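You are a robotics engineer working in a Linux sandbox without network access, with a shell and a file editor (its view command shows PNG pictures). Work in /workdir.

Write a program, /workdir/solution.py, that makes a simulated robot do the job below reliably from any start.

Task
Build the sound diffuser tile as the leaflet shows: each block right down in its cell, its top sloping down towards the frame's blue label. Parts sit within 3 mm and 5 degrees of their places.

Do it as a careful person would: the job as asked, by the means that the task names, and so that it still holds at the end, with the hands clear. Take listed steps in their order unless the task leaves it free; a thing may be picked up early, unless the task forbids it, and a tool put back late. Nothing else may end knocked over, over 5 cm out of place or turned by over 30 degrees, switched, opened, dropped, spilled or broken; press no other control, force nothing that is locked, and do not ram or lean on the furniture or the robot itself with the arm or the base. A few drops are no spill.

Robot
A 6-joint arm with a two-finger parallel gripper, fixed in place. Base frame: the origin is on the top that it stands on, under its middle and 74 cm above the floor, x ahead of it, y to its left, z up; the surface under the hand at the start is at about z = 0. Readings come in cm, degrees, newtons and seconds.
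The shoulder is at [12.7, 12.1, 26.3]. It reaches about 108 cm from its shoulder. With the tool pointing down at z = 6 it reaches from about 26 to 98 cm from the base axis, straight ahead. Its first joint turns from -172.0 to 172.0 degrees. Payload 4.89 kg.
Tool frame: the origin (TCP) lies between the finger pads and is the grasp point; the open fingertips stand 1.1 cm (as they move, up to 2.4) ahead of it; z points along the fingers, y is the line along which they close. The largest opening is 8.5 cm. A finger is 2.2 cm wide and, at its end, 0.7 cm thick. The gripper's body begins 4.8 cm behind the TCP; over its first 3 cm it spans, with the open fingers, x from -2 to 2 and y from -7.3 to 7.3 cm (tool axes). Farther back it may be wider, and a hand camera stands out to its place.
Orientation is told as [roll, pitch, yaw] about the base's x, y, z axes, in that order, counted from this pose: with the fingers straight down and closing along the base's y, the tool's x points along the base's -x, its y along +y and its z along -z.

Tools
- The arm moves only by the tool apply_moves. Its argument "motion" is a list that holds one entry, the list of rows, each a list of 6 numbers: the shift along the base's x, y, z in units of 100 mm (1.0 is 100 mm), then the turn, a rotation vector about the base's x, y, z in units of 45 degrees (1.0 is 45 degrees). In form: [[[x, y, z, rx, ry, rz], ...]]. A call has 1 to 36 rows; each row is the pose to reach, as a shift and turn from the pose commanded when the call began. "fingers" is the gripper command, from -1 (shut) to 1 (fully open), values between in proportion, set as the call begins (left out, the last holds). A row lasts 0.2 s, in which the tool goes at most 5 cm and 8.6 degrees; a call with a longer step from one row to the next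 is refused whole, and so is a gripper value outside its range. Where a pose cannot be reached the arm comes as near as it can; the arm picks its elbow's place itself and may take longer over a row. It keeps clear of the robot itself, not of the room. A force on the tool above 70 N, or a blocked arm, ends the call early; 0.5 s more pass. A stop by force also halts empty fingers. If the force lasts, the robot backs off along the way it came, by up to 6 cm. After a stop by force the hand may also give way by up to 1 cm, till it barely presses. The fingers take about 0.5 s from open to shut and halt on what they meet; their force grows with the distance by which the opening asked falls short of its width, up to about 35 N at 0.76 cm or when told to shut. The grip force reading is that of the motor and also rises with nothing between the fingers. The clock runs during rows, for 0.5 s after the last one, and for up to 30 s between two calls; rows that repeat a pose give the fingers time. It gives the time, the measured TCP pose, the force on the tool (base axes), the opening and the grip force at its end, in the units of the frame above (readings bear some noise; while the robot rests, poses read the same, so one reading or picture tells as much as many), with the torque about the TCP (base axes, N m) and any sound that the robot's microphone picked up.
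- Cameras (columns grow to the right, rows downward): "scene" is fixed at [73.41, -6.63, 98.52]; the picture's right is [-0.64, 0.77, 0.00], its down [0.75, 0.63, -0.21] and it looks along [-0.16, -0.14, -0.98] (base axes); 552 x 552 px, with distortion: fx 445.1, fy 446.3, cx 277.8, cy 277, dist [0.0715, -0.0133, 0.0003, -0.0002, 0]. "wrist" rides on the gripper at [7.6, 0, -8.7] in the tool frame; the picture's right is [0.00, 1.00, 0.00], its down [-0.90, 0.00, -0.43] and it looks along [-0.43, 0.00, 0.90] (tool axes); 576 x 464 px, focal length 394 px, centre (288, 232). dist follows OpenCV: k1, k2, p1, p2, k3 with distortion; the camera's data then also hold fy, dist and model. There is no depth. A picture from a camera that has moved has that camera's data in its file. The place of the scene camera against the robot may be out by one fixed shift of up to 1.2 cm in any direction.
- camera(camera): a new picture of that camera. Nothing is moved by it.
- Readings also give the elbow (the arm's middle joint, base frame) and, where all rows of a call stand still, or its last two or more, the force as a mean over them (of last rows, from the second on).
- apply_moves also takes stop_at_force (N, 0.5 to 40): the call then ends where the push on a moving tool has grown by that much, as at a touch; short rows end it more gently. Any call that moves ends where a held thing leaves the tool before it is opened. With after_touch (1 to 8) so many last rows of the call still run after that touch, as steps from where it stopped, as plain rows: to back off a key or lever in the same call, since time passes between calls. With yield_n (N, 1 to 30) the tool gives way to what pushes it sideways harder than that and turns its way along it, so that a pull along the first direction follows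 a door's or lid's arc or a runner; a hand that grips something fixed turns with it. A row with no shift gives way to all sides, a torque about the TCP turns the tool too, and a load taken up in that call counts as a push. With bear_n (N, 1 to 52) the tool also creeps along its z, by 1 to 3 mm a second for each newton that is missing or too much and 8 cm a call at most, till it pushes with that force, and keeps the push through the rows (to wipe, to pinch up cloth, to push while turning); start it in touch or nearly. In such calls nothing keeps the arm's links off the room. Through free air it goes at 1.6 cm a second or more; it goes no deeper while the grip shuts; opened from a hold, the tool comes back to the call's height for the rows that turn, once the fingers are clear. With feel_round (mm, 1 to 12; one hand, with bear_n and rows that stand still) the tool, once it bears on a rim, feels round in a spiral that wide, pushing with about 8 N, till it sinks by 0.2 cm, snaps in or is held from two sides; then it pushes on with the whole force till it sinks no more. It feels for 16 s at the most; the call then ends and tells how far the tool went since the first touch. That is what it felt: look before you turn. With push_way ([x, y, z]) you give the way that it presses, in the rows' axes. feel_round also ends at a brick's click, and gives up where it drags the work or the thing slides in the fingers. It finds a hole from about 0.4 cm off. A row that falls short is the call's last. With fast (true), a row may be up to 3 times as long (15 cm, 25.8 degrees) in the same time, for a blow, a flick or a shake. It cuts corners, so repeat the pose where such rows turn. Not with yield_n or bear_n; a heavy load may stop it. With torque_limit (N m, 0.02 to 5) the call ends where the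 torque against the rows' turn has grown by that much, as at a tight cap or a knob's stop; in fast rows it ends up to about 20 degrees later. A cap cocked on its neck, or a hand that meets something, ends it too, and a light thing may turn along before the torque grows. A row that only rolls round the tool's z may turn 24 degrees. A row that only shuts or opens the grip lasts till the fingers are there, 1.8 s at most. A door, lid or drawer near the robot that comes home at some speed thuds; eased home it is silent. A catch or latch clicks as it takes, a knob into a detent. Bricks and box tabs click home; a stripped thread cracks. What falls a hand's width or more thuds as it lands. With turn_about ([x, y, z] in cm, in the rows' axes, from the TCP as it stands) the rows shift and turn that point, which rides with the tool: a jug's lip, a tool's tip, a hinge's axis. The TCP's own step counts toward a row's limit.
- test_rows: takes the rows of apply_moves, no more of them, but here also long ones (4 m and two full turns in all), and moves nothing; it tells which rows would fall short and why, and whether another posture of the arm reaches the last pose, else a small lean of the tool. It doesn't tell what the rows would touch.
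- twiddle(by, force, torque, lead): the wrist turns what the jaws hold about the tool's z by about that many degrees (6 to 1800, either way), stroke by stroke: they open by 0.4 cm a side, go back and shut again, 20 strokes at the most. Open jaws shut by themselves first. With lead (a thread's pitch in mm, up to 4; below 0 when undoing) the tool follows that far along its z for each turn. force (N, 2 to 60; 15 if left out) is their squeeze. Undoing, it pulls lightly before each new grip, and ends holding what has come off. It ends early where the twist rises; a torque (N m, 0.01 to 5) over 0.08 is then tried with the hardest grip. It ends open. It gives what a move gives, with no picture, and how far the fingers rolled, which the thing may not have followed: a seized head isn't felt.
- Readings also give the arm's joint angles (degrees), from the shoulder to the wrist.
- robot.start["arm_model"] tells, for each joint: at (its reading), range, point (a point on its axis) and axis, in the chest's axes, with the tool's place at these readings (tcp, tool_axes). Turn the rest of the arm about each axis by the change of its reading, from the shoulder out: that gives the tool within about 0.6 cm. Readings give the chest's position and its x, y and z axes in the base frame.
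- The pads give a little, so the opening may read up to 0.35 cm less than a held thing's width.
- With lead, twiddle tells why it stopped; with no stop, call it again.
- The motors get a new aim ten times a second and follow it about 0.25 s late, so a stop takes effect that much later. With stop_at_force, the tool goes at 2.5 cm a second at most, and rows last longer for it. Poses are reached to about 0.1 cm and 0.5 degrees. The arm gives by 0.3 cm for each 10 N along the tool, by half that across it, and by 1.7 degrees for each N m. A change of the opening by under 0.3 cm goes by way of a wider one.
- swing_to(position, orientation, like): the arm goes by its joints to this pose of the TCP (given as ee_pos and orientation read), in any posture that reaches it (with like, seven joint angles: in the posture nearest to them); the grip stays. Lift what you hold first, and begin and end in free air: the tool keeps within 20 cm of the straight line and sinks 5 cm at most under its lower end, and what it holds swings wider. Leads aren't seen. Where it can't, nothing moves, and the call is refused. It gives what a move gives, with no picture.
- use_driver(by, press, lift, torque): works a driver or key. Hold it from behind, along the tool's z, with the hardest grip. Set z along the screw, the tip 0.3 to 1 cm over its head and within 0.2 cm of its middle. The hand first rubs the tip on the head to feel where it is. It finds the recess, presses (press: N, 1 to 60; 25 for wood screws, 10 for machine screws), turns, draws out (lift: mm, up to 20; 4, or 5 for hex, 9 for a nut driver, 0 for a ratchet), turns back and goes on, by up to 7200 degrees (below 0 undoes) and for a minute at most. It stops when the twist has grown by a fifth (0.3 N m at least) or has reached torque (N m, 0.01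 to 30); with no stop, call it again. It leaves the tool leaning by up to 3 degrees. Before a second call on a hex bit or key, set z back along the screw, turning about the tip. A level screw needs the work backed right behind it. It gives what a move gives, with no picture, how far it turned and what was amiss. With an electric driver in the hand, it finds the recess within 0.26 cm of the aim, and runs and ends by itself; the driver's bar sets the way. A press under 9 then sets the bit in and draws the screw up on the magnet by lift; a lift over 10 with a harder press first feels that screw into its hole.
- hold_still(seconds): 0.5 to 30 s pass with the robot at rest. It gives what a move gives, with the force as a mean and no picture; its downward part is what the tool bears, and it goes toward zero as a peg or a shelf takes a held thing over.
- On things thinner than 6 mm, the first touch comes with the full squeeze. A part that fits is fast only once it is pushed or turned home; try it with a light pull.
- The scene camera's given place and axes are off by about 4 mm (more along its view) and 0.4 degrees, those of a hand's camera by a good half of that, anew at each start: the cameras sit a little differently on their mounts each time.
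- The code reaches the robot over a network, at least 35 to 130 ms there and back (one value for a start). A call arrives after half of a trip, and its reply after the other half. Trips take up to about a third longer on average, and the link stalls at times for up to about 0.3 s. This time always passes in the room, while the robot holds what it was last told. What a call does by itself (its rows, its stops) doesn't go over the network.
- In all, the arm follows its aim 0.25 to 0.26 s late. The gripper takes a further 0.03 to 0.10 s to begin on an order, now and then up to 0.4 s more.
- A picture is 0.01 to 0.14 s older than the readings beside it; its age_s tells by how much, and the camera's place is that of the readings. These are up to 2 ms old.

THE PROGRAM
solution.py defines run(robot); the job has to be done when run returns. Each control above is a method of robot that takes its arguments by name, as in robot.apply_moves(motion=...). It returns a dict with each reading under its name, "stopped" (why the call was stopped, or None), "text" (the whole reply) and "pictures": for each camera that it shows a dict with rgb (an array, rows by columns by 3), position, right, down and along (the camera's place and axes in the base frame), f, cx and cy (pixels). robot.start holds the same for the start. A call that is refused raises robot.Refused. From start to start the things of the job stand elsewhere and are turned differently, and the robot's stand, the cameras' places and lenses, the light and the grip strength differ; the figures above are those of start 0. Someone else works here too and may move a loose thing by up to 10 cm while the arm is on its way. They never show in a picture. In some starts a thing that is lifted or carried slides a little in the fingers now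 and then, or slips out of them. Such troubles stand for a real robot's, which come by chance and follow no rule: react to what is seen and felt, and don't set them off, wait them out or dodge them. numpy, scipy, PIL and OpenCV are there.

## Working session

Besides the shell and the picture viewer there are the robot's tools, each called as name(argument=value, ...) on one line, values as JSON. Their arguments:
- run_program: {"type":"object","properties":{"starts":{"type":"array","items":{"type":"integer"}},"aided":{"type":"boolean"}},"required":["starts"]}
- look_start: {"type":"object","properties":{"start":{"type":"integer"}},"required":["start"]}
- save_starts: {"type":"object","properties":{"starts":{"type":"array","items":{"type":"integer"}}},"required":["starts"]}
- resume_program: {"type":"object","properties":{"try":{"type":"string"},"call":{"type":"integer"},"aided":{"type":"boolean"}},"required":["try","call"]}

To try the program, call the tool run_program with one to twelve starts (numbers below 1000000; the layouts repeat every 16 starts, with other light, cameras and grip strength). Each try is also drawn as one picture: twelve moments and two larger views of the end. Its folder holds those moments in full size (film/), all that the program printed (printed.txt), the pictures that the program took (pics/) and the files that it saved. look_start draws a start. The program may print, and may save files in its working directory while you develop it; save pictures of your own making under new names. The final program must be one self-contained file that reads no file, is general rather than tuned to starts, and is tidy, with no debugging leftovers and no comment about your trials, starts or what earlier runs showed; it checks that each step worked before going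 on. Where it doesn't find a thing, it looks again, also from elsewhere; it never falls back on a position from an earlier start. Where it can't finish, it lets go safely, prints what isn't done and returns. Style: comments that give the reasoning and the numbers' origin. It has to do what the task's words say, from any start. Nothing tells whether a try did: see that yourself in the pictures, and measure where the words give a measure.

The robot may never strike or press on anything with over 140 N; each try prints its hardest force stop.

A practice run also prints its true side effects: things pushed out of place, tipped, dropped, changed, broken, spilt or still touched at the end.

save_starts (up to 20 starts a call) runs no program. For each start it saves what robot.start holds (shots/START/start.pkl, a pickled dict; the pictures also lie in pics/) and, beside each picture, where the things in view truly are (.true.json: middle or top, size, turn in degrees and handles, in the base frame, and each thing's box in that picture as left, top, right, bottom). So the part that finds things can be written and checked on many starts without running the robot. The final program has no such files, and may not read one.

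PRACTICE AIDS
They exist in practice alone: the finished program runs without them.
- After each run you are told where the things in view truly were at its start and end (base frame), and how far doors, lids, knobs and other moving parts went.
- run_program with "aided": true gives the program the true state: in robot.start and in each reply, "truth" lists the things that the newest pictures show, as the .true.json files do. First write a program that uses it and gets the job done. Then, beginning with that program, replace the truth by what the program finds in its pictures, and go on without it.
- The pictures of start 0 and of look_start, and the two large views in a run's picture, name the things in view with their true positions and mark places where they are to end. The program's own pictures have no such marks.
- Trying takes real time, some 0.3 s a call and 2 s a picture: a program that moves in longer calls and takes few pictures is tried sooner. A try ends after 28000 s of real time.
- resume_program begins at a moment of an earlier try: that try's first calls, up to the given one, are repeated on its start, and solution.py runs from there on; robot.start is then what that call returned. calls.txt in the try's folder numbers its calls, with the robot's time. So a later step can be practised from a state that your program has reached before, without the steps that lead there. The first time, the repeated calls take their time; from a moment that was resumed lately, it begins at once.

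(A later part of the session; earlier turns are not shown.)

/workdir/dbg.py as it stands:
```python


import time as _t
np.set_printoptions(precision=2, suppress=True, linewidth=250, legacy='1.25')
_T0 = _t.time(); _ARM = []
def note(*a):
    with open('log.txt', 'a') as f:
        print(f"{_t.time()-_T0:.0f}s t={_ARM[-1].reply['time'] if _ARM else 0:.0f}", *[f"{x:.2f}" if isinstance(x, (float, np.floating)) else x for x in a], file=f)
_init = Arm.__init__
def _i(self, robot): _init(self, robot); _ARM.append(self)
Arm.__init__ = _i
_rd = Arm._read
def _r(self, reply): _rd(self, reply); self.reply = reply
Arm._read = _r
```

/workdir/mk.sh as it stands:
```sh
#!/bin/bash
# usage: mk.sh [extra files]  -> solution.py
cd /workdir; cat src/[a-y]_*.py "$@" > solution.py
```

```bash
cd /workdir; ./mk.sh dbg.py; grep -v -E "^\S+ t=\S+ +(hold|first|push|in |frame|before|seat)" runs/032_start96/log.txt | cut -c1-330 | head -90
```

```text
5s t=3 bearings 0 0.73 [ 61.73 -47.22]
29s t=28 leaflet 0.73 [ 63.19 -47.98] -179.58 wyrt-rtwtyw-
42s t=38 cameras [0.22 0.35 0.32 0.39 0.11 0.  ] [-0.59  0.73 -0.83 -0.19 -0.2   0.01]
43s t=38    cand red False [ 33.93 -31.3    5.58] 1.00 0.92 (0.9212167, 1.0)
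44s t=38    cand red False [ 92.22 -23.93   5.57] 1.00 0.86 (0.9374263, 1.0)
46s t=38    cand red False [ 92.15 -23.81   5.58] 1.00 0.56 (0.0, 0.0471156)
47s t=38    cand teal False [ 45.78 -42.89   3.07] 1.00 0.90 (0.8892056, 1.0)
49s t=38    cand teal False [ 77.53 -12.06   3.07] 1.00 0.90 (0.91610694, 1.0)
50s t=38    cand teal False [ 46.13 -17.02   3.08] 1.00 0.88 (0.8992312, 1.0)
52s t=38    cand yellow False [ 81.55 -28.3    1.82] 1.00 0.89 (0.95771664, 1.0)
54s t=38    cand yellow False [ 33.02 -18.02   1.82] 1.00 0.89 (0.96473765, 1.0)
56s t=38    cand white False [ 79.81 -42.02   4.33] 1.00 0.88 (0.97219455, 1.0)
57s t=38    cand white False [124.45 -19.28   4.33] 1.00 0.51 (0.9233516, 0.9415064)
59s t=38    cand white False [ 90.14 -33.36   4.33] 1.00 0.92 (0.9727976, 1.0)
61s t=38    cand white False [124.5  -32.87   4.32] 1.00 0.55 (0.98146576, 0.991453)
63s t=38    cand white False [ 24.44 -27.21   4.33] 1.00 0.78 (0.69919086, 1.0)
65s t=38    cand white False [  5.73 -29.25   4.33] 1.00 0.50 (0.54198426, 1.0)
67s t=38    cand white False [  6.48 -28.89   4.33] 1.00 0.50 (0.5341025, 1.0)
68s t=38    cand white False [ 79.86 -42.09   4.33] 1.00 0.45 (0.16786315, 0.05735844)
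70s t=38    cand white False [ 14.11 -28.92   4.33] 1.00 0.46 (0.471035, 1.0)
72s t=38    cand white False [  4.74 -36.55   4.33] 1.00 0.29 (0.22317821, 1.0)
73s t=38    cand white False [ 11.48 -36.04   4.32] 1.00 0.39 (0.20287664, 1.0)
75s t=38    cand white False [ 16.33 -33.27   4.32] 1.00 0.28 (0.21925388, 0.991453)
76s t=38    cand white False [ 56.43 -23.68   4.32] 1.00 0.33 (0.34081033, 1.0)
77s t=38    cand white False [123.39 -12.28   4.33] 1.00 0.49 (0.8263889, 0.52537394)
79s t=38    cand white False [ 55.73 -26.96   4.32] 1.00 0.36 (0.3498691, 1.0)
80s t=38    cand white False [ 57.39 -23.94   4.32] 1.00 0.26 (0.32928848, 1.0)
82s t=38    cand white False [ 64.38 -22.34   4.32] 1.00 0.33 (0.3093456, 1.0)
83s t=38    cand white False [124.67 -28.21   4.33] 1.00 0.55 (0.99048287, 1.0)
85s t=38    cand white False [ 68.44 -28.3    4.33] 1.00 0.30 (0.29490882, 1.0)
85s t=38 survey [] 22 [('r', 33.9, -31.3, 5.6, 173, 1.0), ('r', 92.2, -23.9, 5.6, 81, 1.0), ('t', 45.8, -42.9, 3.1, 83, 1.0), ('t', 77.5, -12.1, 3.1, 60, 1.0), ('t', 46.1, -17.0, 3.1, 7, 1.0), ('y', 81.6, -28.3, 1.8, -54, 1.0), ('y', 33.0, -18.0, 1.8, -163, 1.0), ('w', 79.8, -42.0, 4.3, -92, 1.0), ('w', 90.1, -33.4, 4.3, -40, 1.
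95s t=53 examine yellow 0.87 0.94 0.11 0.37 1.00 0.00
140s t=87 examine yellow 0.79 0.89 0.23 0.61 1.00 0.00
177s t=125 examine teal 0.88 0.89 0.05 0.16 1.00 0.00
217s t=161 examine teal 0.78 0.95 0.19 0.15 1.00 0.00
266s t=206 SETBACK the frame is not where it was None [ 60.05 -27.61  14.3 ] 
280s t=222 cameras [0.22 0.35 0.32 0.39 0.11 0.  ] [-0.58  0.84 -0.56 -0.17 -0.31  0.23]
280s t=222    cand red False [ 34.   -31.27   5.58] 1.00 0.89 (0.9124667, 1.0)
281s t=222    cand red False [ 92.34 -23.91   5.58] 1.00 0.93 (0.9040829, 1.0)
281s t=222    cand red False [ 34.12 -31.07   5.58] 1.00 0.43 (0.0, 0.030570652)
281s t=222    cand red False [ 30.76 -31.79   5.57] 1.00 0.28 (0.0, 0.484191)
281s t=222    cand teal False [ 77.67 -12.09   3.08] 1.00 0.86 (0.85987747, 1.0)
282s t=222    cand white False [124.53 -18.03   4.32] 1.00 0.56 (0.9319935, 0.8717949)
282s t=222    cand white False [ 90.26 -33.44   4.33] 1.00 0.90 (0.9867562, 1.0)
282s t=222    cand white False [ 79.96 -42.07   4.32] 1.00 0.94 (0.9905299, 1.0)
283s t=222    cand white False [124.21 -18.37   4.33] 1.00 0.53 (0.9132081, 0.94497865)
283s t=222    cand white False [124.25 -31.27   4.32] 1.00 0.45 (0.90189934, 0.96233976)
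283s t=222    cand white False [123.95 -32.87   4.32] 1.00 0.44 (0.88796103, 0.86538464)
283s t=222    cand white False [ 24.47 -27.16   4.32] 1.00 0.74 (0.6333848, 1.0)
284s t=222    cand white False [ 21.73 -27.68   4.33] 1.00 0.45 (0.62806314, 1.0)
284s t=222    cand white False [100.14  11.88   4.33] 1.00 0.49 (0.9876417, 0.8944979)
284s t=222    cand white False [ 10.84 -38.4    4.33] 1.00 0.33 (0.30014205, 0.5665064)
284s t=222    cand white False [ 24.47 -27.16   4.33] 1.00 0.74 (0.64377, 1.0)
285s t=222    cand white False [  4.95 -29.53   4.32] 1.00 0.51 (0.5714036, 1.0)
285s t=222    cand white False [ 56.19 -22.97   4.32] 1.00 0.32 (0.25019917, 1.0)
285s t=222    cand white False [ 56.67 -22.77   4.33] 1.00 0.34 (0.24171458, 1.0)
286s t=222    cand white False [124.4  -11.54   4.33] 1.00 0.51 (0.9075074, 0.57879275)
286s t=222    cand white False [125.05  -7.13   4.32] 1.00 0.57 (0.97783434, 0.599359)
286s t=222    cand white False [ 58.5  -20.91   4.32] 1.00 0.26 (0.17253791, 1.0)
286s t=222    cand white False [ 56.22 -22.96   4.32] 1.00 0.33 (0.25004253, 1.0)
287s t=222    cand white False [ 80.8  -16.01   4.33] 1.00 0.25 (0.2600455, 1.0)
287s t=222    cand white False [ 70.77 -27.44   4.33] 1.00 0.34 (0.18644917, 1.0)
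289s t=222    cand teal True [ 59.31 -27.87   4.56] 0.94 0.89 (0.92935514, 0.9989576)
291s t=222    cand teal True [ 58.5  -28.21   2.23] 0.00 0.42 (0.0031737539, 0.33478537)
293s t=222    cand teal True [ 59.46 -28.25   2.86] -0.93 0.54 (0.0009160636, 0.34506673)
295s t=222    cand white True [125.02 -16.06   2.23] 0.00 0.66 (0.9801223, 0.73717946)
296s t=222    cand white True [124.43 -31.91   4.32] 1.00 0.47 (0.93650675, 0.8888889)
299s t=222    cand white True [ 13.67 -28.85   4.32] 1.00 0.48 (0.5611061, 1.0)
302s t=222    cand white True [ 22.55 -27.3    4.03] -0.93 0.56 (0.7155543, 1.0)
304s t=222    cand white True [ 22.55 -27.32   4.03] -0.93 0.56 (0.7127247, 1.0)
305s t=222    cand white True [99.2  12.19  4.33] 1.00 0.50 (0.9913222, 0.9334936)
307s t=222    cand white True [  5.21 -29.44   4.32] 1.00 0.49 (0.570889, 1.0)
309s t=222    cand white True [124.15 -35.05   4.33] 1.00 0.46 (0.921145, 0.69524574)
311s t=222    cand white True [  4.97 -29.52   4.33] 1.00 0.52 (0.56910354, 1.0)
313s t=222    cand white True [125.05  -5.67   2.23] 0.00 0.68 (0.9605604, 0.7000534)
317s t=222    cand white True [  9.96 -37.91   4.03] -0.93 0.39 (0.35100457, 0.6696047)
318s t=222    cand white True [101.27  12.05   4.32] 1.00 0.49 (0.9855684, 0.7879273)
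320s t=222    cand white True [ 56.72 -27.3    4.32] 1.00 0.42 (0.17280845, 1.0)
322s t=222    cand white True [ 56.92 -22.87   2.23] 0.00 0.46 (0.25366428, 1.0)
324s t=222    cand white True [ 55.39 -22.88   4.03] -0.93 0.33 (0.26917645, 1.0)
325s t=222    cand white True [ 35.44 -68.77   4.32] 1.00 0.46 (0.92222726, 1.0)
327s t=222    cand white True [ 79.52 -16.53   4.33] 1.00 0.28 (0.28094453, 1.0)
330s t=222    cand white True [ 64.1  -21.15   4.03] -0.93 0.32 (0.15085505, 1.0)
330s t=222 survey [] 24 [('r', 34.0, -31.3, 5.6, 173, 1.0), ('r', 92.3, -23.9, 5.6, 81, 1.0), ('t', 77.7, -12.1, 3.1, 60, 1.0), ('w', 90.3, -33.4, 4.3, -40, 1.0), ('w', 80.0, -42.1, 4.3, -92, 1.0), ('t', 59.3, -27.9, 4.6, 179, 0.94), ('w', 125.0, -5.7, 2.2, 90, 0.0)]
362s t=268 examine teal 0.86 0.97 0.11 1.50 0.94 1.70
388s t=299 examine teal 0.90 0.95 0.03 0.19 1.00 0.00
440s t=352 examine white 0.94 0.98 0.06 0.18 1.00 -0.00
468s t=380 examine white 0.89 0.98 0.09 0.12 1.00 0.00
494s t=413 SETBACK no white block can be gripped None [ 58.6  -20.84  16.59] 
507s t=433 cameras [0.22 0.35 0.32 0.39 0.11 0.  ] [-0.55  0.89 -0.52 -0.07 -0.31  0.3 ]
```

run_program(starts=[110,126,142,158])

```text
start 110: the program ran to its end; ended at 551 s after 235 calls; force stops 0; side effects: none; picture: runs/035_start110/film.png
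truly, at the start (base frame, cm): diffuser frame middle [23.0, 63.2, 1.3], turned -89.0 degrees; short diffuser block middle [13.4, 83.3, 2.3], turned -18.0 degrees; short diffuser block middle [7.6, 37.7, 2.3], turned -114.0 degrees; medium diffuser block middle [15.4, 47.8, 3.5], turned 97.0 degrees; medium diffuser block middle [24.2, 89.5, 3.5], turned 139.0 degrees; medium diffuser block middle [34.1, 47.6, 3.5], turned 168.0 degrees; tall diffuser block middle [27.2, 80.3, 4.8], turned -13.0 degrees; tall diffuser block middle [26.6, 36.4, 4.8], turned 152.0 degrees; tall diffuser block middle [38.5, 86.8, 4.8], turned 165.0 degrees; tallest diffuser block middle [37.3, 35.1, 6.0], turned -150.0 degrees; tallest diffuser block middle [33.6, 95.3, 6.0], turned -132.0 degrees
truly, at the end (base frame, cm): diffuser frame middle [22.9, 63.2, 1.3], turned -88.0 degrees; short diffuser block middle [27.7, 65.8, 3.4], turned -89.0 degrees; short diffuser block middle [17.9, 65.5, 3.4], turned -89.0 degrees; medium diffuser block middle [22.9, 60.8, 4.6], turned -88.0 degrees; medium diffuser block middle [17.8, 70.4, 4.6], turned -88.0 degrees; medium diffuser block middle [28.0, 56.1, 4.6], turned -88.0 degrees; tall diffuser block middle [27.5, 70.7, 5.9], turned -89.0 degrees; tall diffuser block middle [18.0, 60.7, 5.9], turned -88.0 degrees; tall diffuser block middle [23.1, 55.9, 5.9], turned -88.0 degrees; tallest diffuser block middle [27.8, 61.0, 7.1], turned -89.0 degrees; tallest diffuser block middle [22.8, 65.6, 7.1], turned -88.0 degrees; leaflet middle [52.4, 63.0, 20.3], turned -90.0 degrees
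Looking again: a teal block is not where it was.
The tile is built.

start 126: the program ran to its end; ended at 505 s after 223 calls; force stops 0; side effects: none; picture: runs/035_start126/film.png
truly, at the start (base frame, cm): diffuser frame middle [23.0, 63.2, 1.3], turned -89.0 degrees; short diffuser block middle [13.4, 83.3, 2.3], turned -18.0 degrees; short diffuser block middle [7.6, 37.7, 2.3], turned -114.0 degrees; medium diffuser block middle [15.4, 47.8, 3.5], turned 97.0 degrees; medium diffuser block middle [24.2, 89.5, 3.5], turned 139.0 degrees; medium diffuser block middle [34.1, 47.6, 3.5], turned 168.0 degrees; tall diffuser block middle [27.2, 80.3, 4.8], turned -13.0 degrees; tall diffuser block middle [26.6, 36.4, 4.8], turned 152.0 degrees; tall diffuser block middle [38.5, 86.8, 4.8], turned 165.0 degrees; tallest diffuser block middle [37.3, 35.1, 6.0], turned -150.0 degrees; tallest diffuser block middle [33.6, 95.3, 6.0], turned -132.0 degrees
truly, at the end (base frame, cm): diffuser frame middle [22.9, 63.4, 1.3], turned -89.0 degrees; short diffuser block middle [27.7, 65.9, 3.4], turned -89.0 degrees; short diffuser block middle [18.0, 65.7, 3.4], turned -90.0 degrees; medium diffuser block middle [27.9, 56.2, 4.6], turned -89.0 degrees; medium diffuser block middle [17.9, 70.6, 4.6], turned -89.0 degrees; medium diffuser block middle [23.0, 61.0, 4.6], turned -89.0 degrees; tall diffuser block middle [27.6, 70.8, 5.9], turned -89.0 degrees; tall diffuser block middle [18.1, 60.9, 5.9], turned -89.0 degrees; tall diffuser block middle [23.1, 56.1, 5.9], turned -89.0 degrees; tallest diffuser block middle [27.9, 61.1, 7.1], turned -89.0 degrees; tallest diffuser block middle [22.9, 65.8, 7.1], turned -88.0 degrees; leaflet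 middle [52.4, 63.0, 20.3], turned -90.0 degrees
The tile is built.

start 142: the program ran to its end; ended at 491 s after 223 calls; force stops 0; side effects: none; picture: runs/035_start142/film.png
truly, at the start (base frame, cm): diffuser frame middle [23.0, 63.2, 1.3], turned -89.0 degrees; short diffuser block middle [13.4, 83.3, 2.3], turned -18.0 degrees; short diffuser block middle [7.6, 37.7, 2.3], turned -114.0 degrees; medium diffuser block middle [15.4, 47.8, 3.5], turned 97.0 degrees; medium diffuser block middle [24.2, 89.5, 3.5], turned 139.0 degrees; medium diffuser block middle [34.1, 47.6, 3.5], turned 168.0 degrees; tall diffuser block middle [27.2, 80.3, 4.8], turned -13.0 degrees; tall diffuser block middle [26.6, 36.4, 4.8], turned 152.0 degrees; tall diffuser block middle [38.5, 86.8, 4.8], turned 165.0 degrees; tallest diffuser block middle [37.3, 35.1, 6.0], turned -150.0 degrees; tallest diffuser block middle [33.6, 95.3, 6.0], turned -132.0 degrees
truly, at the end (base frame, cm): diffuser frame middle [22.8, 63.2, 1.3], turned -89.0 degrees; short diffuser block middle [27.6, 65.8, 3.4], turned -88.0 degrees; short diffuser block middle [17.8, 65.6, 3.4], turned -89.0 degrees; medium diffuser block middle [27.9, 56.1, 4.6], turned -89.0 degrees; medium diffuser block middle [17.7, 70.4, 4.6], turned -88.0 degrees; medium diffuser block middle [22.8, 60.8, 4.6], turned -88.0 degrees; tall diffuser block middle [27.5, 70.7, 5.9], turned -88.0 degrees; tall diffuser block middle [17.9, 60.7, 5.9], turned -88.0 degrees; tall diffuser block middle [23.0, 55.9, 5.9], turned -88.0 degrees; tallest diffuser block middle [27.7, 61.0, 7.1], turned -89.0 degrees; tallest diffuser block middle [22.7, 65.7, 7.1], turned -88.0 degrees; leaflet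 middle [52.4, 63.0, 20.3], turned -90.0 degrees
The tile is built.

start 158: the program ran to its end; ended at 657 s after 294 calls; force stops 0; side effects: none; picture: runs/035_start158/film.png
truly, at the start (base frame, cm): diffuser frame middle [23.0, 63.2, 1.3], turned -89.0 degrees; short diffuser block middle [13.4, 83.3, 2.3], turned -18.0 degrees; short diffuser block middle [7.6, 37.7, 2.3], turned -114.0 degrees; medium diffuser block middle [15.4, 47.8, 3.5], turned 97.0 degrees; medium diffuser block middle [24.2, 89.5, 3.5], turned 139.0 degrees; medium diffuser block middle [34.1, 47.6, 3.5], turned 168.0 degrees; tall diffuser block middle [27.2, 80.3, 4.8], turned -13.0 degrees; tall diffuser block middle [26.6, 36.4, 4.8], turned 152.0 degrees; tall diffuser block middle [38.5, 86.8, 4.8], turned 165.0 degrees; tallest diffuser block middle [37.3, 35.1, 6.0], turned -150.0 degrees; tallest diffuser block middle [33.6, 95.3, 6.0], turned -132.0 degrees
truly, at the end (base frame, cm): diffuser frame middle [23.0, 63.2, 1.3], turned -89.0 degrees; short diffuser block middle [18.0, 65.6, 3.4], turned -89.0 degrees; short diffuser block middle [27.8, 65.7, 3.4], turned -89.0 degrees; medium diffuser block middle [28.0, 56.0, 4.6], turned -89.0 degrees; medium diffuser block middle [18.0, 70.4, 4.6], turned -89.0 degrees; medium diffuser block middle [23.1, 60.7, 4.6], turned -89.0 degrees; tall diffuser block middle [27.8, 70.6, 5.9], turned -89.0 degrees; tall diffuser block middle [18.1, 60.7, 5.9], turned -89.0 degrees; tall diffuser block middle [23.1, 55.9, 5.9], turned -90.0 degrees; tallest diffuser block middle [27.9, 60.8, 7.1], turned -89.0 degrees; tallest diffuser block middle [23.0, 65.6, 7.1], turned -89.0 degrees; leaflet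 middle [52.4, 63.0, 20.3], turned -90.0 degrees
Looking again: a yellow block is not where it was.
Looking again: the block slipped out.
Looking again: the block slipped out.
The tile is built.
```

```bash
cd /workdir; cat src/c_vision.py
```

```text
# ---------------------------------------------------------------------------------------------
# Pictures.

def ramp(value, no, yes):
    """A soft threshold: 0 at `no`, 1 at `yes`."""
    return np.clip((value - no) / (yes - no), 0, 1)


def sample(image, pixels, border=cv2.BORDER_CONSTANT):
    """The image's values at pixel positions of any array shape. OpenCV wants them in short rows."""
    flat = pixels.reshape(-1, 2).astype(np.float32).clip(-9999, 9999)
    padded = np.pad(flat, ((0, 1024 - len(flat) % 1024), (0, 0))).reshape(-1, 1024, 2)
    values = cv2.remap(image, padded, None, cv2.INTER_LINEAR, borderMode=border)
    return values.reshape((-1,) + image.shape[2:])[:len(flat)].reshape(pixels.shape[:-1] + image.shape[2:])


class Camera:
    """What is learnt about a camera: how it truly sits, and what colour the bench has in it."""

    def __init__(self, shift):
        self.spread = np.array([shift] * 3 + [0.4] * 3)  # how far its given pose may be off, as described
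        self.error = np.zeros(6)
        self.wood = None


class View:
    """One picture, undistorted, with its pose and a map of each colour that the job knows."""

    def __init__(self, picture, camera, tool, opening, on_hand):
        self.camera, self.on_hand = camera, on_hand
        self.given = pose_of_axes(picture["position"], picture["right"], picture["down"], picture["along"])
        self.tool = self.given @ inverse(CAMERA_ON_TOOL) if on_hand else tool
        # OpenCV counts from the first pixel's middle, the camera's data from its corner.
        self.lens = np.array([[picture["f"], 0, picture["cx"] - 0.5],
                              [0, picture.get("fy", picture["f"]), picture["cy"] - 0.5], [0, 0, 1]])
        image = np.asarray(picture["rgb"], np.float32)
        if picture.get("dist") is not None:
            image = cv2.undistort(image, self.lens, np.asarray(picture["dist"], float))
        self.image = cv2.GaussianBlur(image, (0, 0), 0.7)  # takes the grain off but keeps the edges
        self.open = self._unhidden(opening) * (image.max(2) > 0)
        self.colour = {name: share * self.open for name, share in self._colours().items()}

    def _unhidden(self, opening):
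        """One where the robot doesn't stand in the camera's way. It is drawn over 2 cm too thick in
        the scene camera's picture, whose place may be off by that much."""
        if self.on_hand:
            hidden = self.outline(put(self.tool, np.array(finger_solids(opening))), 5)
        else:
            hidden = np.zeros(self.image.shape[:2], np.uint8)
            _, balls, radii = arm_shape(self.tool[None])
            hand = put(self.tool, hand_points(round(opening))[::5])
            centres, radii = np.vstack([balls[0], hand]), np.r_[radii + 2.5, np.full(len(hand), 2.2)]
            depths = put(inverse(self.given), centres)[:, 2]
            for pixel, radius, depth in zip(self.project(centres), radii, depths):
                if depth > radius:
                    cv2.circle(hidden, tuple(int(p) for p in pixel), int(radius * self.lens[0, 0] / depth), 1, -1)
        hidden[:3] = hidden[-3:] = hidden[:, :3] = hidden[:, -3:] = 1
        return (1 - hidden).astype(np.float32)

    def _colours(self):
        """Colours are judged by log ratios against the bench's wood, so that light and cast drop out.
        Each limit lies in the gap between the ratios that the paints have in light and in shade."""
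        logs = np.log(self.image + 4)
        tone = np.dstack([logs[..., 0] - logs[..., 1], logs[..., 1] - logs[..., 2], logs[..., 1]])
        woody = (abs(tone[..., 0] - 0.3) < 0.22) & (abs(tone[..., 1] - 0.55) < 0.25) & (tone[..., 2] > 4.1)
        if self.camera.wood is None or woody.mean() > 0.3:
            self.camera.wood = np.median(tone[woody], 0) if woody.any() else np.array([0.27, 0.45, 4.85])
        red, warm, light = np.moveaxis((tone - self.camera.wood).astype(np.float32), 2, 0)
        # Wood, white and black lie on one line of these ratios; teal and red lie to either side.
        aside = red - 0.55 * np.minimum(warm, 0.15)
        # Shade is lit by the wood around it and so looks warmer.
        warmth = warm + 0.2 * light
        plain = ramp(abs(aside), 0.24, 0.14)
        blue = ramp(warm, -0.62, -0.78)
        return {"yellow": ramp(warmth, 0.17, 0.33) * ramp(abs(red - 0.1), 0.35, 0.25) * ramp(light, -1.9, -1.5),
                "teal": ramp(aside, -0.16, -0.3) * ramp(warm, -0.62, -0.5) * ramp(light, -2.4, -2.0),
                "white": ramp(warmth, -0.09, -0.19) * plain * ramp(light, -1.45, -1.1) * (1 - blue),
                "red": ramp(aside, 0.18, 0.32) * ramp(warmth, 0.25, 0.1),
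                "blue": blue,
                "paper": ramp(warm, -0.23, -0.28) * plain * ramp(light, -0.7, -0.4) * (1 - blue),
                "dark": ramp(light, -0.85, -1.2) * ramp(warmth, -0.2, -0.35) * ramp(abs(aside), 0.3, 0.2) * (1 - blue),
                "wood": ramp(abs(warmth), 0.22, 0.14) * plain * ramp(light, -1.2, -0.8)}

    def blank(self, solid):
        """Leaves out the pixels of a thing that has since been taken away."""
        rest = 1 - self.outline([solid], 2)
        for image in (self.open, *self.colour.values()):
            image *= rest

    def share(self, colours):
        """The map of pixels that have any of these colours, or with "not" in front, none of them."""
        share = np.max([self.colour[name] for name in colours.split() if name != "not"], 0)
        return self.open - share if colours.startswith("not") else share

    def pose(self, error=None):
        error = self.camera.error if error is None else error
        return self.given @ pose(error[:3], error[3:])

    def project(self, points, error=None):
        """Pixels of points; those behind the camera land far outside the picture."""
        camera = self.pose(error)
        local = (points - camera[:3, 3]) @ (camera[:3, :3] @ self.lens.T)
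        return np.where(local[..., 2:] > 0.5, local[..., :2] / np.maximum(local[..., 2:], 0.5), -5000)

    def outline(self, solids, grown=0):
        """A mask of the pixels that these solids cover."""
        mask = np.zeros(self.image.shape[:2], np.uint8)
        for solid in solids:
            pixels = self.project(solid)
            if pixels.min() <= -5000 and len(solid) == 8:
                pixels = self.project(skin(solid, 3.0))
            pixels = pixels[pixels.min(1) > -5000]
            if len(pixels) > 2:
                cv2.fillConvexPoly(mask, cv2.convexHull(pixels.clip(-9999, 9999).round().astype(np.int32)), 1)
        return cv2.dilate(mask, np.ones((2 * grown + 1,) * 2, np.uint8))

    def nearest_edges(self, pixels, normals, reach, darkening):
        """How far along each normal the likeliest edge lies, and its contrast per pixel. Where an
        edge is said to be darkening, only steps from light to dark count."""
        steps = np.arange(-reach - 2, reach + 3)
        line = pixels[:, None] + steps[:, None] * normals[:, None]
        sideways = normals[:, None, ::-1] * (1, -1)
        profile = sum(sample(self.image, line + side * sideways, cv2.BORDER_REPLICATE) for side in (-1.5, 0, 1.5)) / 3
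        slope = (profile[:, 2:] - profile[:, :-2]) / 2
        fall = np.maximum(-slope.sum(2), 0) / np.sqrt(3)
        contrast = np.where(darkening[:, None], fall, np.linalg.norm(slope, axis=2))
        before, here, after = contrast[:, :-2], contrast[:, 1:-1], contrast[:, 2:]
        merit = np.where((here >= before) & (here > after), here * np.exp(-0.5 * (steps[2:-2] / reach) ** 2), 0)
        best = np.arange(len(pixels)), merit.argmax(1)
        before, here, after = before[best], here[best], after[best]
        within_pixel = 0.5 * (before - after) / np.minimum(before - 2 * here + after, -1e-6)
        return steps[2:-2][best[1]] + within_pixel, np.where(merit[best] > 0, here, 0)


# ---------------------------------------------------------------------------------------------
# Fitting shapes to pictures: by colours for a wide search, then by edges for the last half millimetre.

# A spread tells how far a pose may be off: three shifts and three turns. A fit's reaches tell how many
# pixels from its shape it seeks edges, round by round.
ON_BENCH = np.array([1, 1, 0, 0, 0, 1])  # the ways in which a thing that rests on the bench can differ
# A fit's quality is about 0.85 on a block in plain view and up to 0.6 on glare or paper. The more
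# reason there is to expect a block, and the less of it can be seen, the less is asked.
GOOD_FIT = 0.82  # no other way of lying needs to be tried
LIKELY_FIT = 0.76  # a block, wherever it is found
FAIR_FIT = 0.66  # a block that is known to be missing
POOR_FIT = 0.6  # a block at the place where it should be
HIDDEN_FIT = 0.45  # a block between the fingers


def climb(score, where, pivot, spread, rounds=7, count=150):
    """The best-scoring pose near the given one, by random trials that close in on it."""
    mean, spread = np.zeros(6), np.asarray(spread, float)
    for _ in range(rounds):
        trials = mean + RANDOM.normal(size=(count, 6)) * spread
        trials[0] = mean
        scores = score(varied(where, trials, pivot))
        best = trials[np.argsort(-scores)[:count // 8]]
        mean, spread = best.mean(0), 0.75 * best.std(0) + 0.3 * spread
    return varied(where, best[0], pivot), scores.max()


def agreement(views, marks, poses):
    """For each pose and view, how well marks (point, colour) agree with it: -1 to 1, 0 if unseen."""
    total = np.zeros((len(poses), len(views)))
    for colour in {colour for _, colour in marks}:
        points = put(poses, [point for point, its in marks if its == colour])
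        for k, view in enumerate(views):
            total[:, k] += sample(2 * view.share(colour) - view.open, view.project(points)).sum(1)
    return total / len(marks)


def find_marks(views, marks, anchor, colour):
    """The flat pose that fits the marks best. Poses are tried that put the anchor, a point of the
    thing, on a patch of its rare colour."""
    seeds = []
    for view in views:
        pixels = np.argwhere(view.share(colour) > 0.6)[:, ::-1]
        camera = view.pose()
        rays = np.c_[pixels, np.ones(len(pixels))] @ inverse(view.lens).T @ camera[:3, :3].T
        rays = rays[rays[:, 2] < -0.2]
        seeds.append(camera[:2, 3] + rays[:, :2] / rays[:, 2:] * (anchor[2] - camera[2, 3]))
    seeds = np.unique(np.round(np.concatenate(seeds)), axis=0)
    if not len(seeds):
        return None, 0
    seeds = RANDOM.permutation(seeds)[:1200]  # one per cm2 of colour, and no more than memory allows
    yaws = np.arange(0, 360, 6.0)
    poses = (flat_pose(seeds[:, :1], seeds[:, 1:], yaws) @ pose((-anchor[0], -anchor[1], 0))).reshape(-1, 4, 4)

    def score(trials):
        return agreement(views, marks, trials).sum(1)

    tops = poses[np.argsort(-score(poses))[:6]]
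    where, _ = max((climb(score, top, top @ pose(anchor), ON_BENCH * (0.8, 0.8, 0, 0, 0, 4)) for top in tops),
                   key=lambda result: result[1])
    return where, agreement(views, marks, where[None]).max()


def fit_edges(views, edges, where, pivot, spread, visible, reaches=(4, 3, 2, 2), calibrate=False):
    """Moves a shape till its edges lie on those of the pictures (Gauss-Newton, with the spread as a
    prior). Gives the pose and the share of the visible edge points that found an edge. With
    calibrate, the camera's error is fitted too."""
    points, directions, darkening = edges
    camera = views[0].camera
    prior = np.r_[np.zeros(6), np.zeros(6) if calibrate else camera.error]
    scale = np.r_[spread, camera.spread * calibrate]
    state, free = np.r_[np.zeros(6), camera.error], np.flatnonzero(scale)

    def misses(trial):
        world = put(varied(where, trial[:6], pivot), points)
        return np.concatenate([(view.project(world[chosen], trial[6:]) * normals).sum(1) - offsets
                               for view, chosen, normals, offsets in found])

    for reach in reaches:
        now, found, expected = varied(where, state[:6], pivot), [], 0
        world = put(now, points)
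        for view in views:
            pixels = view.project(world, state[6:])
            chosen = np.flatnonzero((sample(view.open, pixels) > 0.99) & visible(view, now, world))
            ahead = view.project(put(now, points[chosen] + 0.1 * directions[chosen]), state[6:])
            normals = unit(ahead - pixels[chosen])[:, ::-1] * (1, -1)
            shifts, contrast = view.nearest_edges(pixels[chosen], normals, reach, darkening[chosen])
            clear = contrast > 2.5  # above the cameras' grain
            # Blur spreads a bright rim half a pixel into the dark beside it.
            offsets = (pixels[chosen] * normals).sum(1) + shifts - 0.5 * darkening[chosen]
            found.append((view, chosen[clear], normals[clear], offsets[clear]))
            expected += len(chosen)
        if expected < 20:  # under two edges' worth
            return where, 0.0
        for _ in range(3):
            miss = misses(state)
            slopes = np.column_stack([(misses(state + 1e-3 * np.eye(12)[k]) - miss) / 1e-3 for k in free])
            # Neighbouring points err alike, so each counts as good to 1 px only; strays fade out.
            weights = 1 / (1 + (miss / (0.25 * reach)) ** 2)
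            state[free] -= np.linalg.solve(slopes.T * weights @ slopes + np.diag(scale[free] ** -2.0),
                                           slopes.T @ (weights * miss) + (state - prior)[free] / scale[free] ** 2)
    if calibrate:
        camera.error = state[6:]
    # An edge is met within 0.8 px, or from close by within the 0.3 mm by which edges are rounded.
    slack = max(0.8, 0.03 * views[0].lens[0, 0] / np.linalg.norm(views[0].pose()[:3, 3] - world.mean(0)))
    return varied(where, state[:6], pivot), np.exp(-0.5 * (misses(state) / slack) ** 2).sum() / expected


def in_sight(view, points, solids, margin=0.2):
    """Which points none of the solids hides."""
    eye, seen = view.pose()[:3, 3], np.ones(len(points), bool)
    for solid in solids:
        seen &= ~hides(solid, points, eye, margin)
    return seen


@lru_cache
def block_edges(kind):
    shape = block_shape(kind)
    points, directions = along_lines(shape[EDGES[:, 0]], shape[EDGES[:, 1]])
    return points, directions, np.zeros(len(points), bool)


def freedom(kind, where):
    """How a fit may vary a block's pose: one that lies flat on the bench stays so."""
    flat = np.sort(abs(put(where, block_shape(kind))[:, 2]))[3] < 0.05
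    return np.array([0.3, 0.3, 0.3, 3, 3, 3]) * (ON_BENCH if flat else 1)


class BlockFit:
    """Compares a block with pictures, leaving out what other solids hide or might be taken for it."""

    def __init__(self, kind, views, near, solids, lookalikes):
        self.kind, self.views, self.solids, self.shape = kind, views, solids, block_shape(kind)
        self.counts, self.sums = [], []
        for view in views:
            eye = view.pose()[:3, 3]
            cloud = near + lattice(*[(-3, 0, 3)] * 3)
< truncated 73 characters >e, 0).any()
                      and np.linalg.norm(solid.mean(0) - eye) < np.linalg.norm(near - eye)]
            counts = view.open * (1 - view.outline(fronts + lookalikes, 1))
            self.counts.append(counts)
            self.sums.append(np.cumsum((2 * view.colour[kind] - 1) * counts, 1, dtype=np.float32))

    def cover(self, poses):
        """Pixels of the block's colour within its outline, less the others there. The sum over the
        outline's area is taken along its border (Green's theorem), for many poses at once."""
        total, steps = 0, (np.arange(8)[:, None] + 0.5) / 8
        for view, sums in zip(self.views, self.sums):
            pixels = view.project(put(poses, self.shape))
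            first, second = (pixels[:, FACES[:, k + 2]] - pixels[:, FACES[:, k]] for k in (0, 1))
            border = (first[..., 0] * second[..., 1] > first[..., 1] * second[..., 0]) @ FACE_EDGES
            a, b = pixels[:, EDGES[:, 0], None], pixels[:, EDGES[:, 1], None]
            means = sample(sums, a + steps * (b - a) - (0.5, 0), cv2.BORDER_REPLICATE).mean(2)
            total = total + (border * means * (b - a)[..., 0, 1]).sum(1) * (pixels.min((1, 2)) > -5000)
        return total

    def fill(self, where):
        """The share of the outline that has the block's colour, and the share that can be seen."""
        coloured = counted = 0.0
        seen = []
        for view, counts in zip(self.views, self.counts):
            inside = view.outline([put(where, self.shape)]) * counts
            coloured, counted = coloured + (inside * view.colour[self.kind]).sum(), counted + inside.sum()
            seen.append(sample(counts, view.project(put(where, skin(self.shape, 1.5)))).mean())
        return coloured / max(counted, 1), max(seen)

    def on_edges(self, where, pivot, spread, reaches):
        def visible(view, now, points):
            return in_sight(view, points, self.solids) & in_sight(view, points, [put(now, self.shape)], -0.01)

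        close = [view for view in self.views if view.on_hand] or self.views
        return fit_edges(close, block_edges(self.kind), where, pivot, spread, visible, reaches)

    def polish(self, where, pivot, spread, reaches=(4, 3, 2, 2)):
        """The pose that fits the edges, and a quality from 0 to 1."""
        where, support = self.on_edges(where, pivot, spread, reaches)
        # In shade, a pale block takes the colour of the wood; then its edges have to speak for it.
        return where, max((support + self.fill(where)[0]) / 2, 0.8 * support)

    def best_of(self, starts, spread, pivot=None, reaches=(4, 3, 2, 2)):
        """Of several starting poses, the one that fits best once it is polished, with its quality."""
        results = [self.polish(start, self.middle(start) if pivot is None else pivot, spread, reaches)
                   for start in starts]
        covers = self.cover(np.array([where for where, _ in results]))
        # A pose that leaves some of the colour outside its outline may still meet all its edges.
        return results[np.argmax([quality for _, quality in results] + 0.5 * covers / max(abs(covers).max(), 1))]

    def middle(self, where):
        return pose(put(where, self.shape).mean(0))

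    def _search(self, starts, spread):
        climbed = sorted((climb(self.cover, start, self.middle(start), spread) for start in starts),
                         key=lambda result: -result[1])
        return self.best_of([where for where, _ in climbed[:6]], spread, reaches=(6, 4, 3, 2, 2))

    def resting(self, near, faces):
        """The best pose on one of these faces. Each quarter turn gets its own trial, as they differ
        only by the slope."""
        starts, offsets = [], np.arange(-2, 2.1, 0.8)
        x, y, yaw = lattice(near[0] + offsets, near[1] + offsets, np.arange(0, 360, 10)).T
        for face in faces:
            poses = flat_pose(x, y, yaw) @ resting_poses(self.kind)[face]
            covers = self.cover(poses)
            quarters = (yaw - yaw[covers.argmax()] + 45) % 360 // 90
            starts += [poses[np.where(quarters == k, covers, -np.inf).argmax()] for k in range(4)]
        return self._search(starts, ON_BENCH * (0.5, 0.5, 0, 0, 0, 5))

    def leaning(self, near):
        """The best pose of any kind, for a block that has come down on other things."""
        turns = Rotation.random(6000, RANDOM).as_rotvec(degrees=True)
        poses = pose(near + RANDOM.normal(size=turns.shape), turns) @ pose(-self.shape.mean(0))
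        spread = np.array([0.8, 0.8, 0.8, 12, 12, 12])
        tops = poses[np.argsort(-self.cover(poses))[:12]]
        where, _ = max((climb(self.cover, top, self.middle(top), spread, 12) for top in tops), key=lambda r: r[1])
        # Poses that are alike but for the slope.
        alike = Rotation.create_group("O" if self.kind == "yellow" else "D4").as_rotvec(degrees=True)
        middle = self.shape.mean(0)
        where, quality = self._search(where @ pose(middle, alike) @ pose(-middle), spread / 2)
        points = put(where, skin(self.shape, 0.8))
        gap = min(distance_to(solid, points).min() for solid in self.solids)
        # It can neither float nor sink in, but for the depth of a cell: the frame counts as solid.
        return where, quality * (FLOOR - RIM < gap < 0.5 and points[:, 2].min() > -0.5)

    def or_leaning(self, found, near):
        """A pose and its quality, unless that is short of good and a leaning pose does clearly better.
        It has to be clearly so, as the freer fit can mimic the other."""
        other = self.leaning(near) if found[1] < GOOD_FIT else found
        return other if other[1] > found[1] + 0.06 else found

    def any_pose(self, near):
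        """Upright if that fits well, else lying, else leaning."""
        upright = self.resting(near, [0])
        lying = self.resting(near, range(1, 6)) if upright[1] < GOOD_FIT else upright
        return self.or_leaning(lying if lying[1] > upright[1] + 0.03 else upright, near)

    def in_fingers(self, where, tool):
        """The pose of a held block, and the share of its edges that is met; from so close, gloss spoils
        its colour. It may have slid by up to 3 cm, the length of the pads. Seen from one side, a swung
        block looks much like a shifted one, so what its weight doesn't explain counts against a pose."""
        pads, down = tool @ pose((0, 0, 1.2)), unit(-tool[2, :3] * (1, 0, 1))
        spread = np.array([0.3, 0.08, 0.3, 0.5, 3, 0.5])  # the pads fix one shift and two turns
        slides = RANDOM.normal(size=(150, 6)) * (0.2, 0, 0.1, 0, 4, 0)
        slides[:, :3] += np.outer(np.linspace(-0.6, 3, 150), down)
        fits = [self.on_edges(where, pads, spread, (4, 3, 2, 2))]
        fits += [self.on_edges(start, pads, spread, (10, 6, 4, 2, 2)) for start in varied(where, slides, pads)]
        poses, supports = map(np.array, zip(*fits))
        changes = inverse(pads) @ poses @ inverse(where) @ pads
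        slid = np.maximum(changes[:, :3, 3] @ down, 0)
        strayed = np.linalg.norm(changes[:, :3, 3] - np.outer(slid, down), axis=1)
        return fits[np.argmax(supports - 0.02 * slid - 0.3 * strayed - 0.015 * abs(turn_of(changes)[:, 1]))]


def bench_top(views, leaflet):
    """Points of the bench, a centimetre apart: the convex hull of the largest patch of wood
    between the wall and 62 cm in front of the leaflet, which is more than the bench is deep."""
    x, y = np.arange(-70, 71), np.arange(-62, 17)
    points = put(leaflet, lattice(x, y, [0]))
    wood = sum(sample(2 * view.colour["wood"] - view.open, view.project(points)) for view in views)
    wood = cv2.morphologyEx((wood > 0.3).astype(np.uint8).reshape(len(x), len(y)), cv2.MORPH_OPEN, np.ones((3, 3)))
    patches, _ = cv2.findContours(wood, cv2.RETR_EXTERNAL, cv2.CHAIN_APPROX_SIMPLE)
    if not patches:
        raise Setback("the bench can't be made out")
    return points[cv2.fillConvexPoly(0 * wood, cv2.convexHull(max(patches, key=cv2.contourArea)), 1).ravel() > 0]


def find_clutter(views, top, known):
    """Boxes round whatever else stands on the bench: places where no view looks through to its wood.
    Their height is not known, so they are taken to be as tall as the tallest block."""
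    points = top + 5 * UP  # shadows lie lower, and so do things that only the fingertips could meet
    hidden = seen = 0
    for view in views:
        counts = view.open * view.outline([top]) * (1 - view.outline(known, 4))
        hidden = hidden + sample(counts * (1 - view.colour["wood"]), view.project(points))
        seen = seen + sample(counts, view.project(points))
    apart = np.all([distance_to(solid, top + UP) > 2.5 for solid in known], 0)
    taken = top[apart & (hidden > np.maximum(0.8 * seen, 0.8)), :2]
    squares, hits = np.unique(taken // 3 * 3, axis=0, return_counts=True)
    return [box((x, x + 3), (y, y + 3), (0, 12)) for x, y in squares[hits > 1]]


def colour_spots(kind, views, points, known):
    """Those points, best first, around which the views agree on the kind's colour."""
    ball = np.vstack([np.eye(3), -np.eye(3)]) * 1.3  # fits inside even the shortest block
    ring = put(flat_pose(0, 0, np.arange(0, 360, 30)), [(8, 0, 0)])[:, 0]  # goes round even the longest
    coloured = seen = around = seen_around = 0
    for view in views:
        counts = view.open * (1 - view.outline(known, 1))
        maps = np.dstack([view.colour[kind] * counts, counts])
        inner, outer = (sample(maps, view.project(points[:, None] + shape)).mean(1).T for shape in (ball, ring))
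        coloured, seen = coloured + inner[0], seen + inner[1]
        around, seen_around = around + inner[1] * outer[0], seen_around + inner[1] * outer[1]
    # One view alone can't tell how far off a patch of colour is, so it gives half of the votes.
    votes = coloured / np.maximum(seen, 2) + 0.02 * coloured
    # Neighbours fill up to a quarter of the ring; the edge of a pale wall or floor fills half of it.
    votes[around > 0.4 * seen_around] = 0
    spots = []
    while len(spots) < 20 and votes.max() > 0.4:
        nearby = np.linalg.norm(points - points[votes.argmax()], axis=1)
        spots.append(points[(nearby < 3) & (votes > 0.9 * votes.max())].mean(0))
        votes[nearby < 4.5] = 0
    return spots


def find_leaflet(views):
    """Looks for what any such leaflet shows: a map of coloured cells in a brown border, on a sheet
    of white paper that stands on wood. Places are told along and up the sheet."""
    def ring(x, y):
        return [point for side in (-1, 1) for point in [*lattice([side * x], np.linspace(-y, y, 5)),
                                                        *lattice(np.linspace(-x, x, 6), [side * y])]]

    marks = [(on_map(cell) + offset, "yellow teal red dark")
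             for cell in CELLS for offset in lattice((-0.7, 0.7), (-0.7, 0.7))]
    marks += [(MAP_MIDDLE + point, "not paper") for point in ring(6.3, 4.7)]
    marks += [(MAP_MIDDLE + point, "paper") for point in ring(7.6, 5.75)]
    marks += [((0, 15) + point, "paper") for point in ring(20.3, 14.4)]
    marks += [((0, 15) + point, "not paper") for point in ring(21.8, 15.8)]
    marks = [(on_sheet(*point), colour) for point, colour in marks]
    return find_marks(views, marks, on_sheet(*MAP_MIDDLE), "yellow teal red")


def read_map(view, leaflet):
    """The kind of block for each cell that gets one, or None if a cell can't be made out. An empty cell
    and a white block are both printed grey: a quarter and three quarters as bright as the paper."""
    def mean(image, places):
        return sample(image, view.project(put(leaflet, [on_sheet(*place) for place in places]))).mean()

    plan, paper = {}, mean(view.image, MAP_MIDDLE + lattice((-7.6, 7.6), (-3, 0, 3)))
    for cell in CELLS:
        places = on_map(cell) + lattice((-0.4, 0, 0.4), (-0.4, 0, 0.4))
        shares = {kind: mean(view.colour[kind], places) for kind in ("yellow", "teal", "red")}
        grey = mean(view.open, places) - sum(shares.values())
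        bright = ramp(mean(view.image, places) / paper, 0.35, 0.55)
        shares.update(white=grey * bright, empty=grey * (1 - bright))
        best = max(shares, key=shares.get)
        if not shares[best] > 0.75:
            return None
        if best != "empty":
            plan[cell] = best
    return plan


def tile_marks(placed):
    """What the frame shows with these cells filled."""
    marks = [((along, -FRAME_Y + LABEL_WIDTH / 2, RIM), "blue") for along in np.linspace(-5.3, 5.3, 12)]
    marks += [((along, side * (FRAME_Y - WALL / 2), RIM), "wood") for along in (-9, -7, 7, 9) for side in (-1, 1)]
    marks += [((side * (FRAME_X - WALL / 2), along, RIM), "wood") for along in (-6, -2, 2, 6) for side in (-1, 1)]
    for cell in CELLS:
        height, colour = (HEIGHT[placed[cell]] - 0.5, placed[cell]) if cell in placed else (0.7, "dark")
        marks += [(point, colour) for point in put(cell_pose(cell), lattice((-0.9, 0.9), (-0.9, 0.9), (height,)))]
    return marks


def tile_agreement(views, frame, placed):
    return agreement(views, tile_marks(placed), frame[None]).max()


def fit_tile(views, frame, placed, solids, spread, reaches=(6, 4, 3, 2, 2), calibrate=False):
    """Fits the frame by the rims of its empty cells, its outline, its label and the blocks in it."""
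    def ring(corners, **spacing):
        return along_lines(corners, np.roll(corners, -1, axis=0), **spacing)

    rim = box((-CELL / 2, CELL / 2), (-CELL / 2, CELL / 2), (RIM - FLOOR,) * 2)[:4]
    label = box((-LABEL_X, LABEL_X), (-FRAME_Y, LABEL_WIDTH - FRAME_Y), (RIM,) * 2)[:4]
    parts = [ring(put(cell_pose(cell), rim), spacing=0.55, end_gap=0.6) for cell in CELLS if cell not in placed]
    rims = sum(len(points) for points, _ in parts)
    parts += [ring(FRAME_SHAPE[4:], spacing=0.6), ring(label, end_gap=0.25)]
    parts += [(put(cell_pose(cell), block_edges(kind)[0][::2]), block_edges(kind)[1][::2])
              for cell, kind in placed.items()]
    points, directions = (np.concatenate(column) for column in zip(*parts))
    on_rim = np.arange(len(points)) < rims
    above_rim = points[:, 2] > RIM - 0.01
    within_wall = (abs(points[:, :2]) < (FRAME_X - 1.5, FRAME_Y - 1.5)).all(1)
    points[on_rim & within_wall, 2] = DIVIDER

    def visible(view, now, world):
        own = [put(now @ cell_pose(cell), block_shape(kind)) for cell, kind in placed.items()]
        # Where a cell's wall shows as a thin strip, its upper and lower edges blur into one.
        pixels = view.project(world)
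        normals = unit(view.project(put(now, points + 0.1 * directions)) - pixels)[:, ::-1] * (1, -1)
        wall = ((view.project(world - (RIM - FLOOR) * UP) - pixels) * normals).sum(1)
        blurred = on_rim & (wall > 0) & (wall < 5)
        return above_rim & ~blurred & in_sight(view, world, solids) & in_sight(view, world, own, -0.01)

    return fit_edges(views, (points, directions, on_rim), frame, frame, spread, visible, reaches, calibrate)
```

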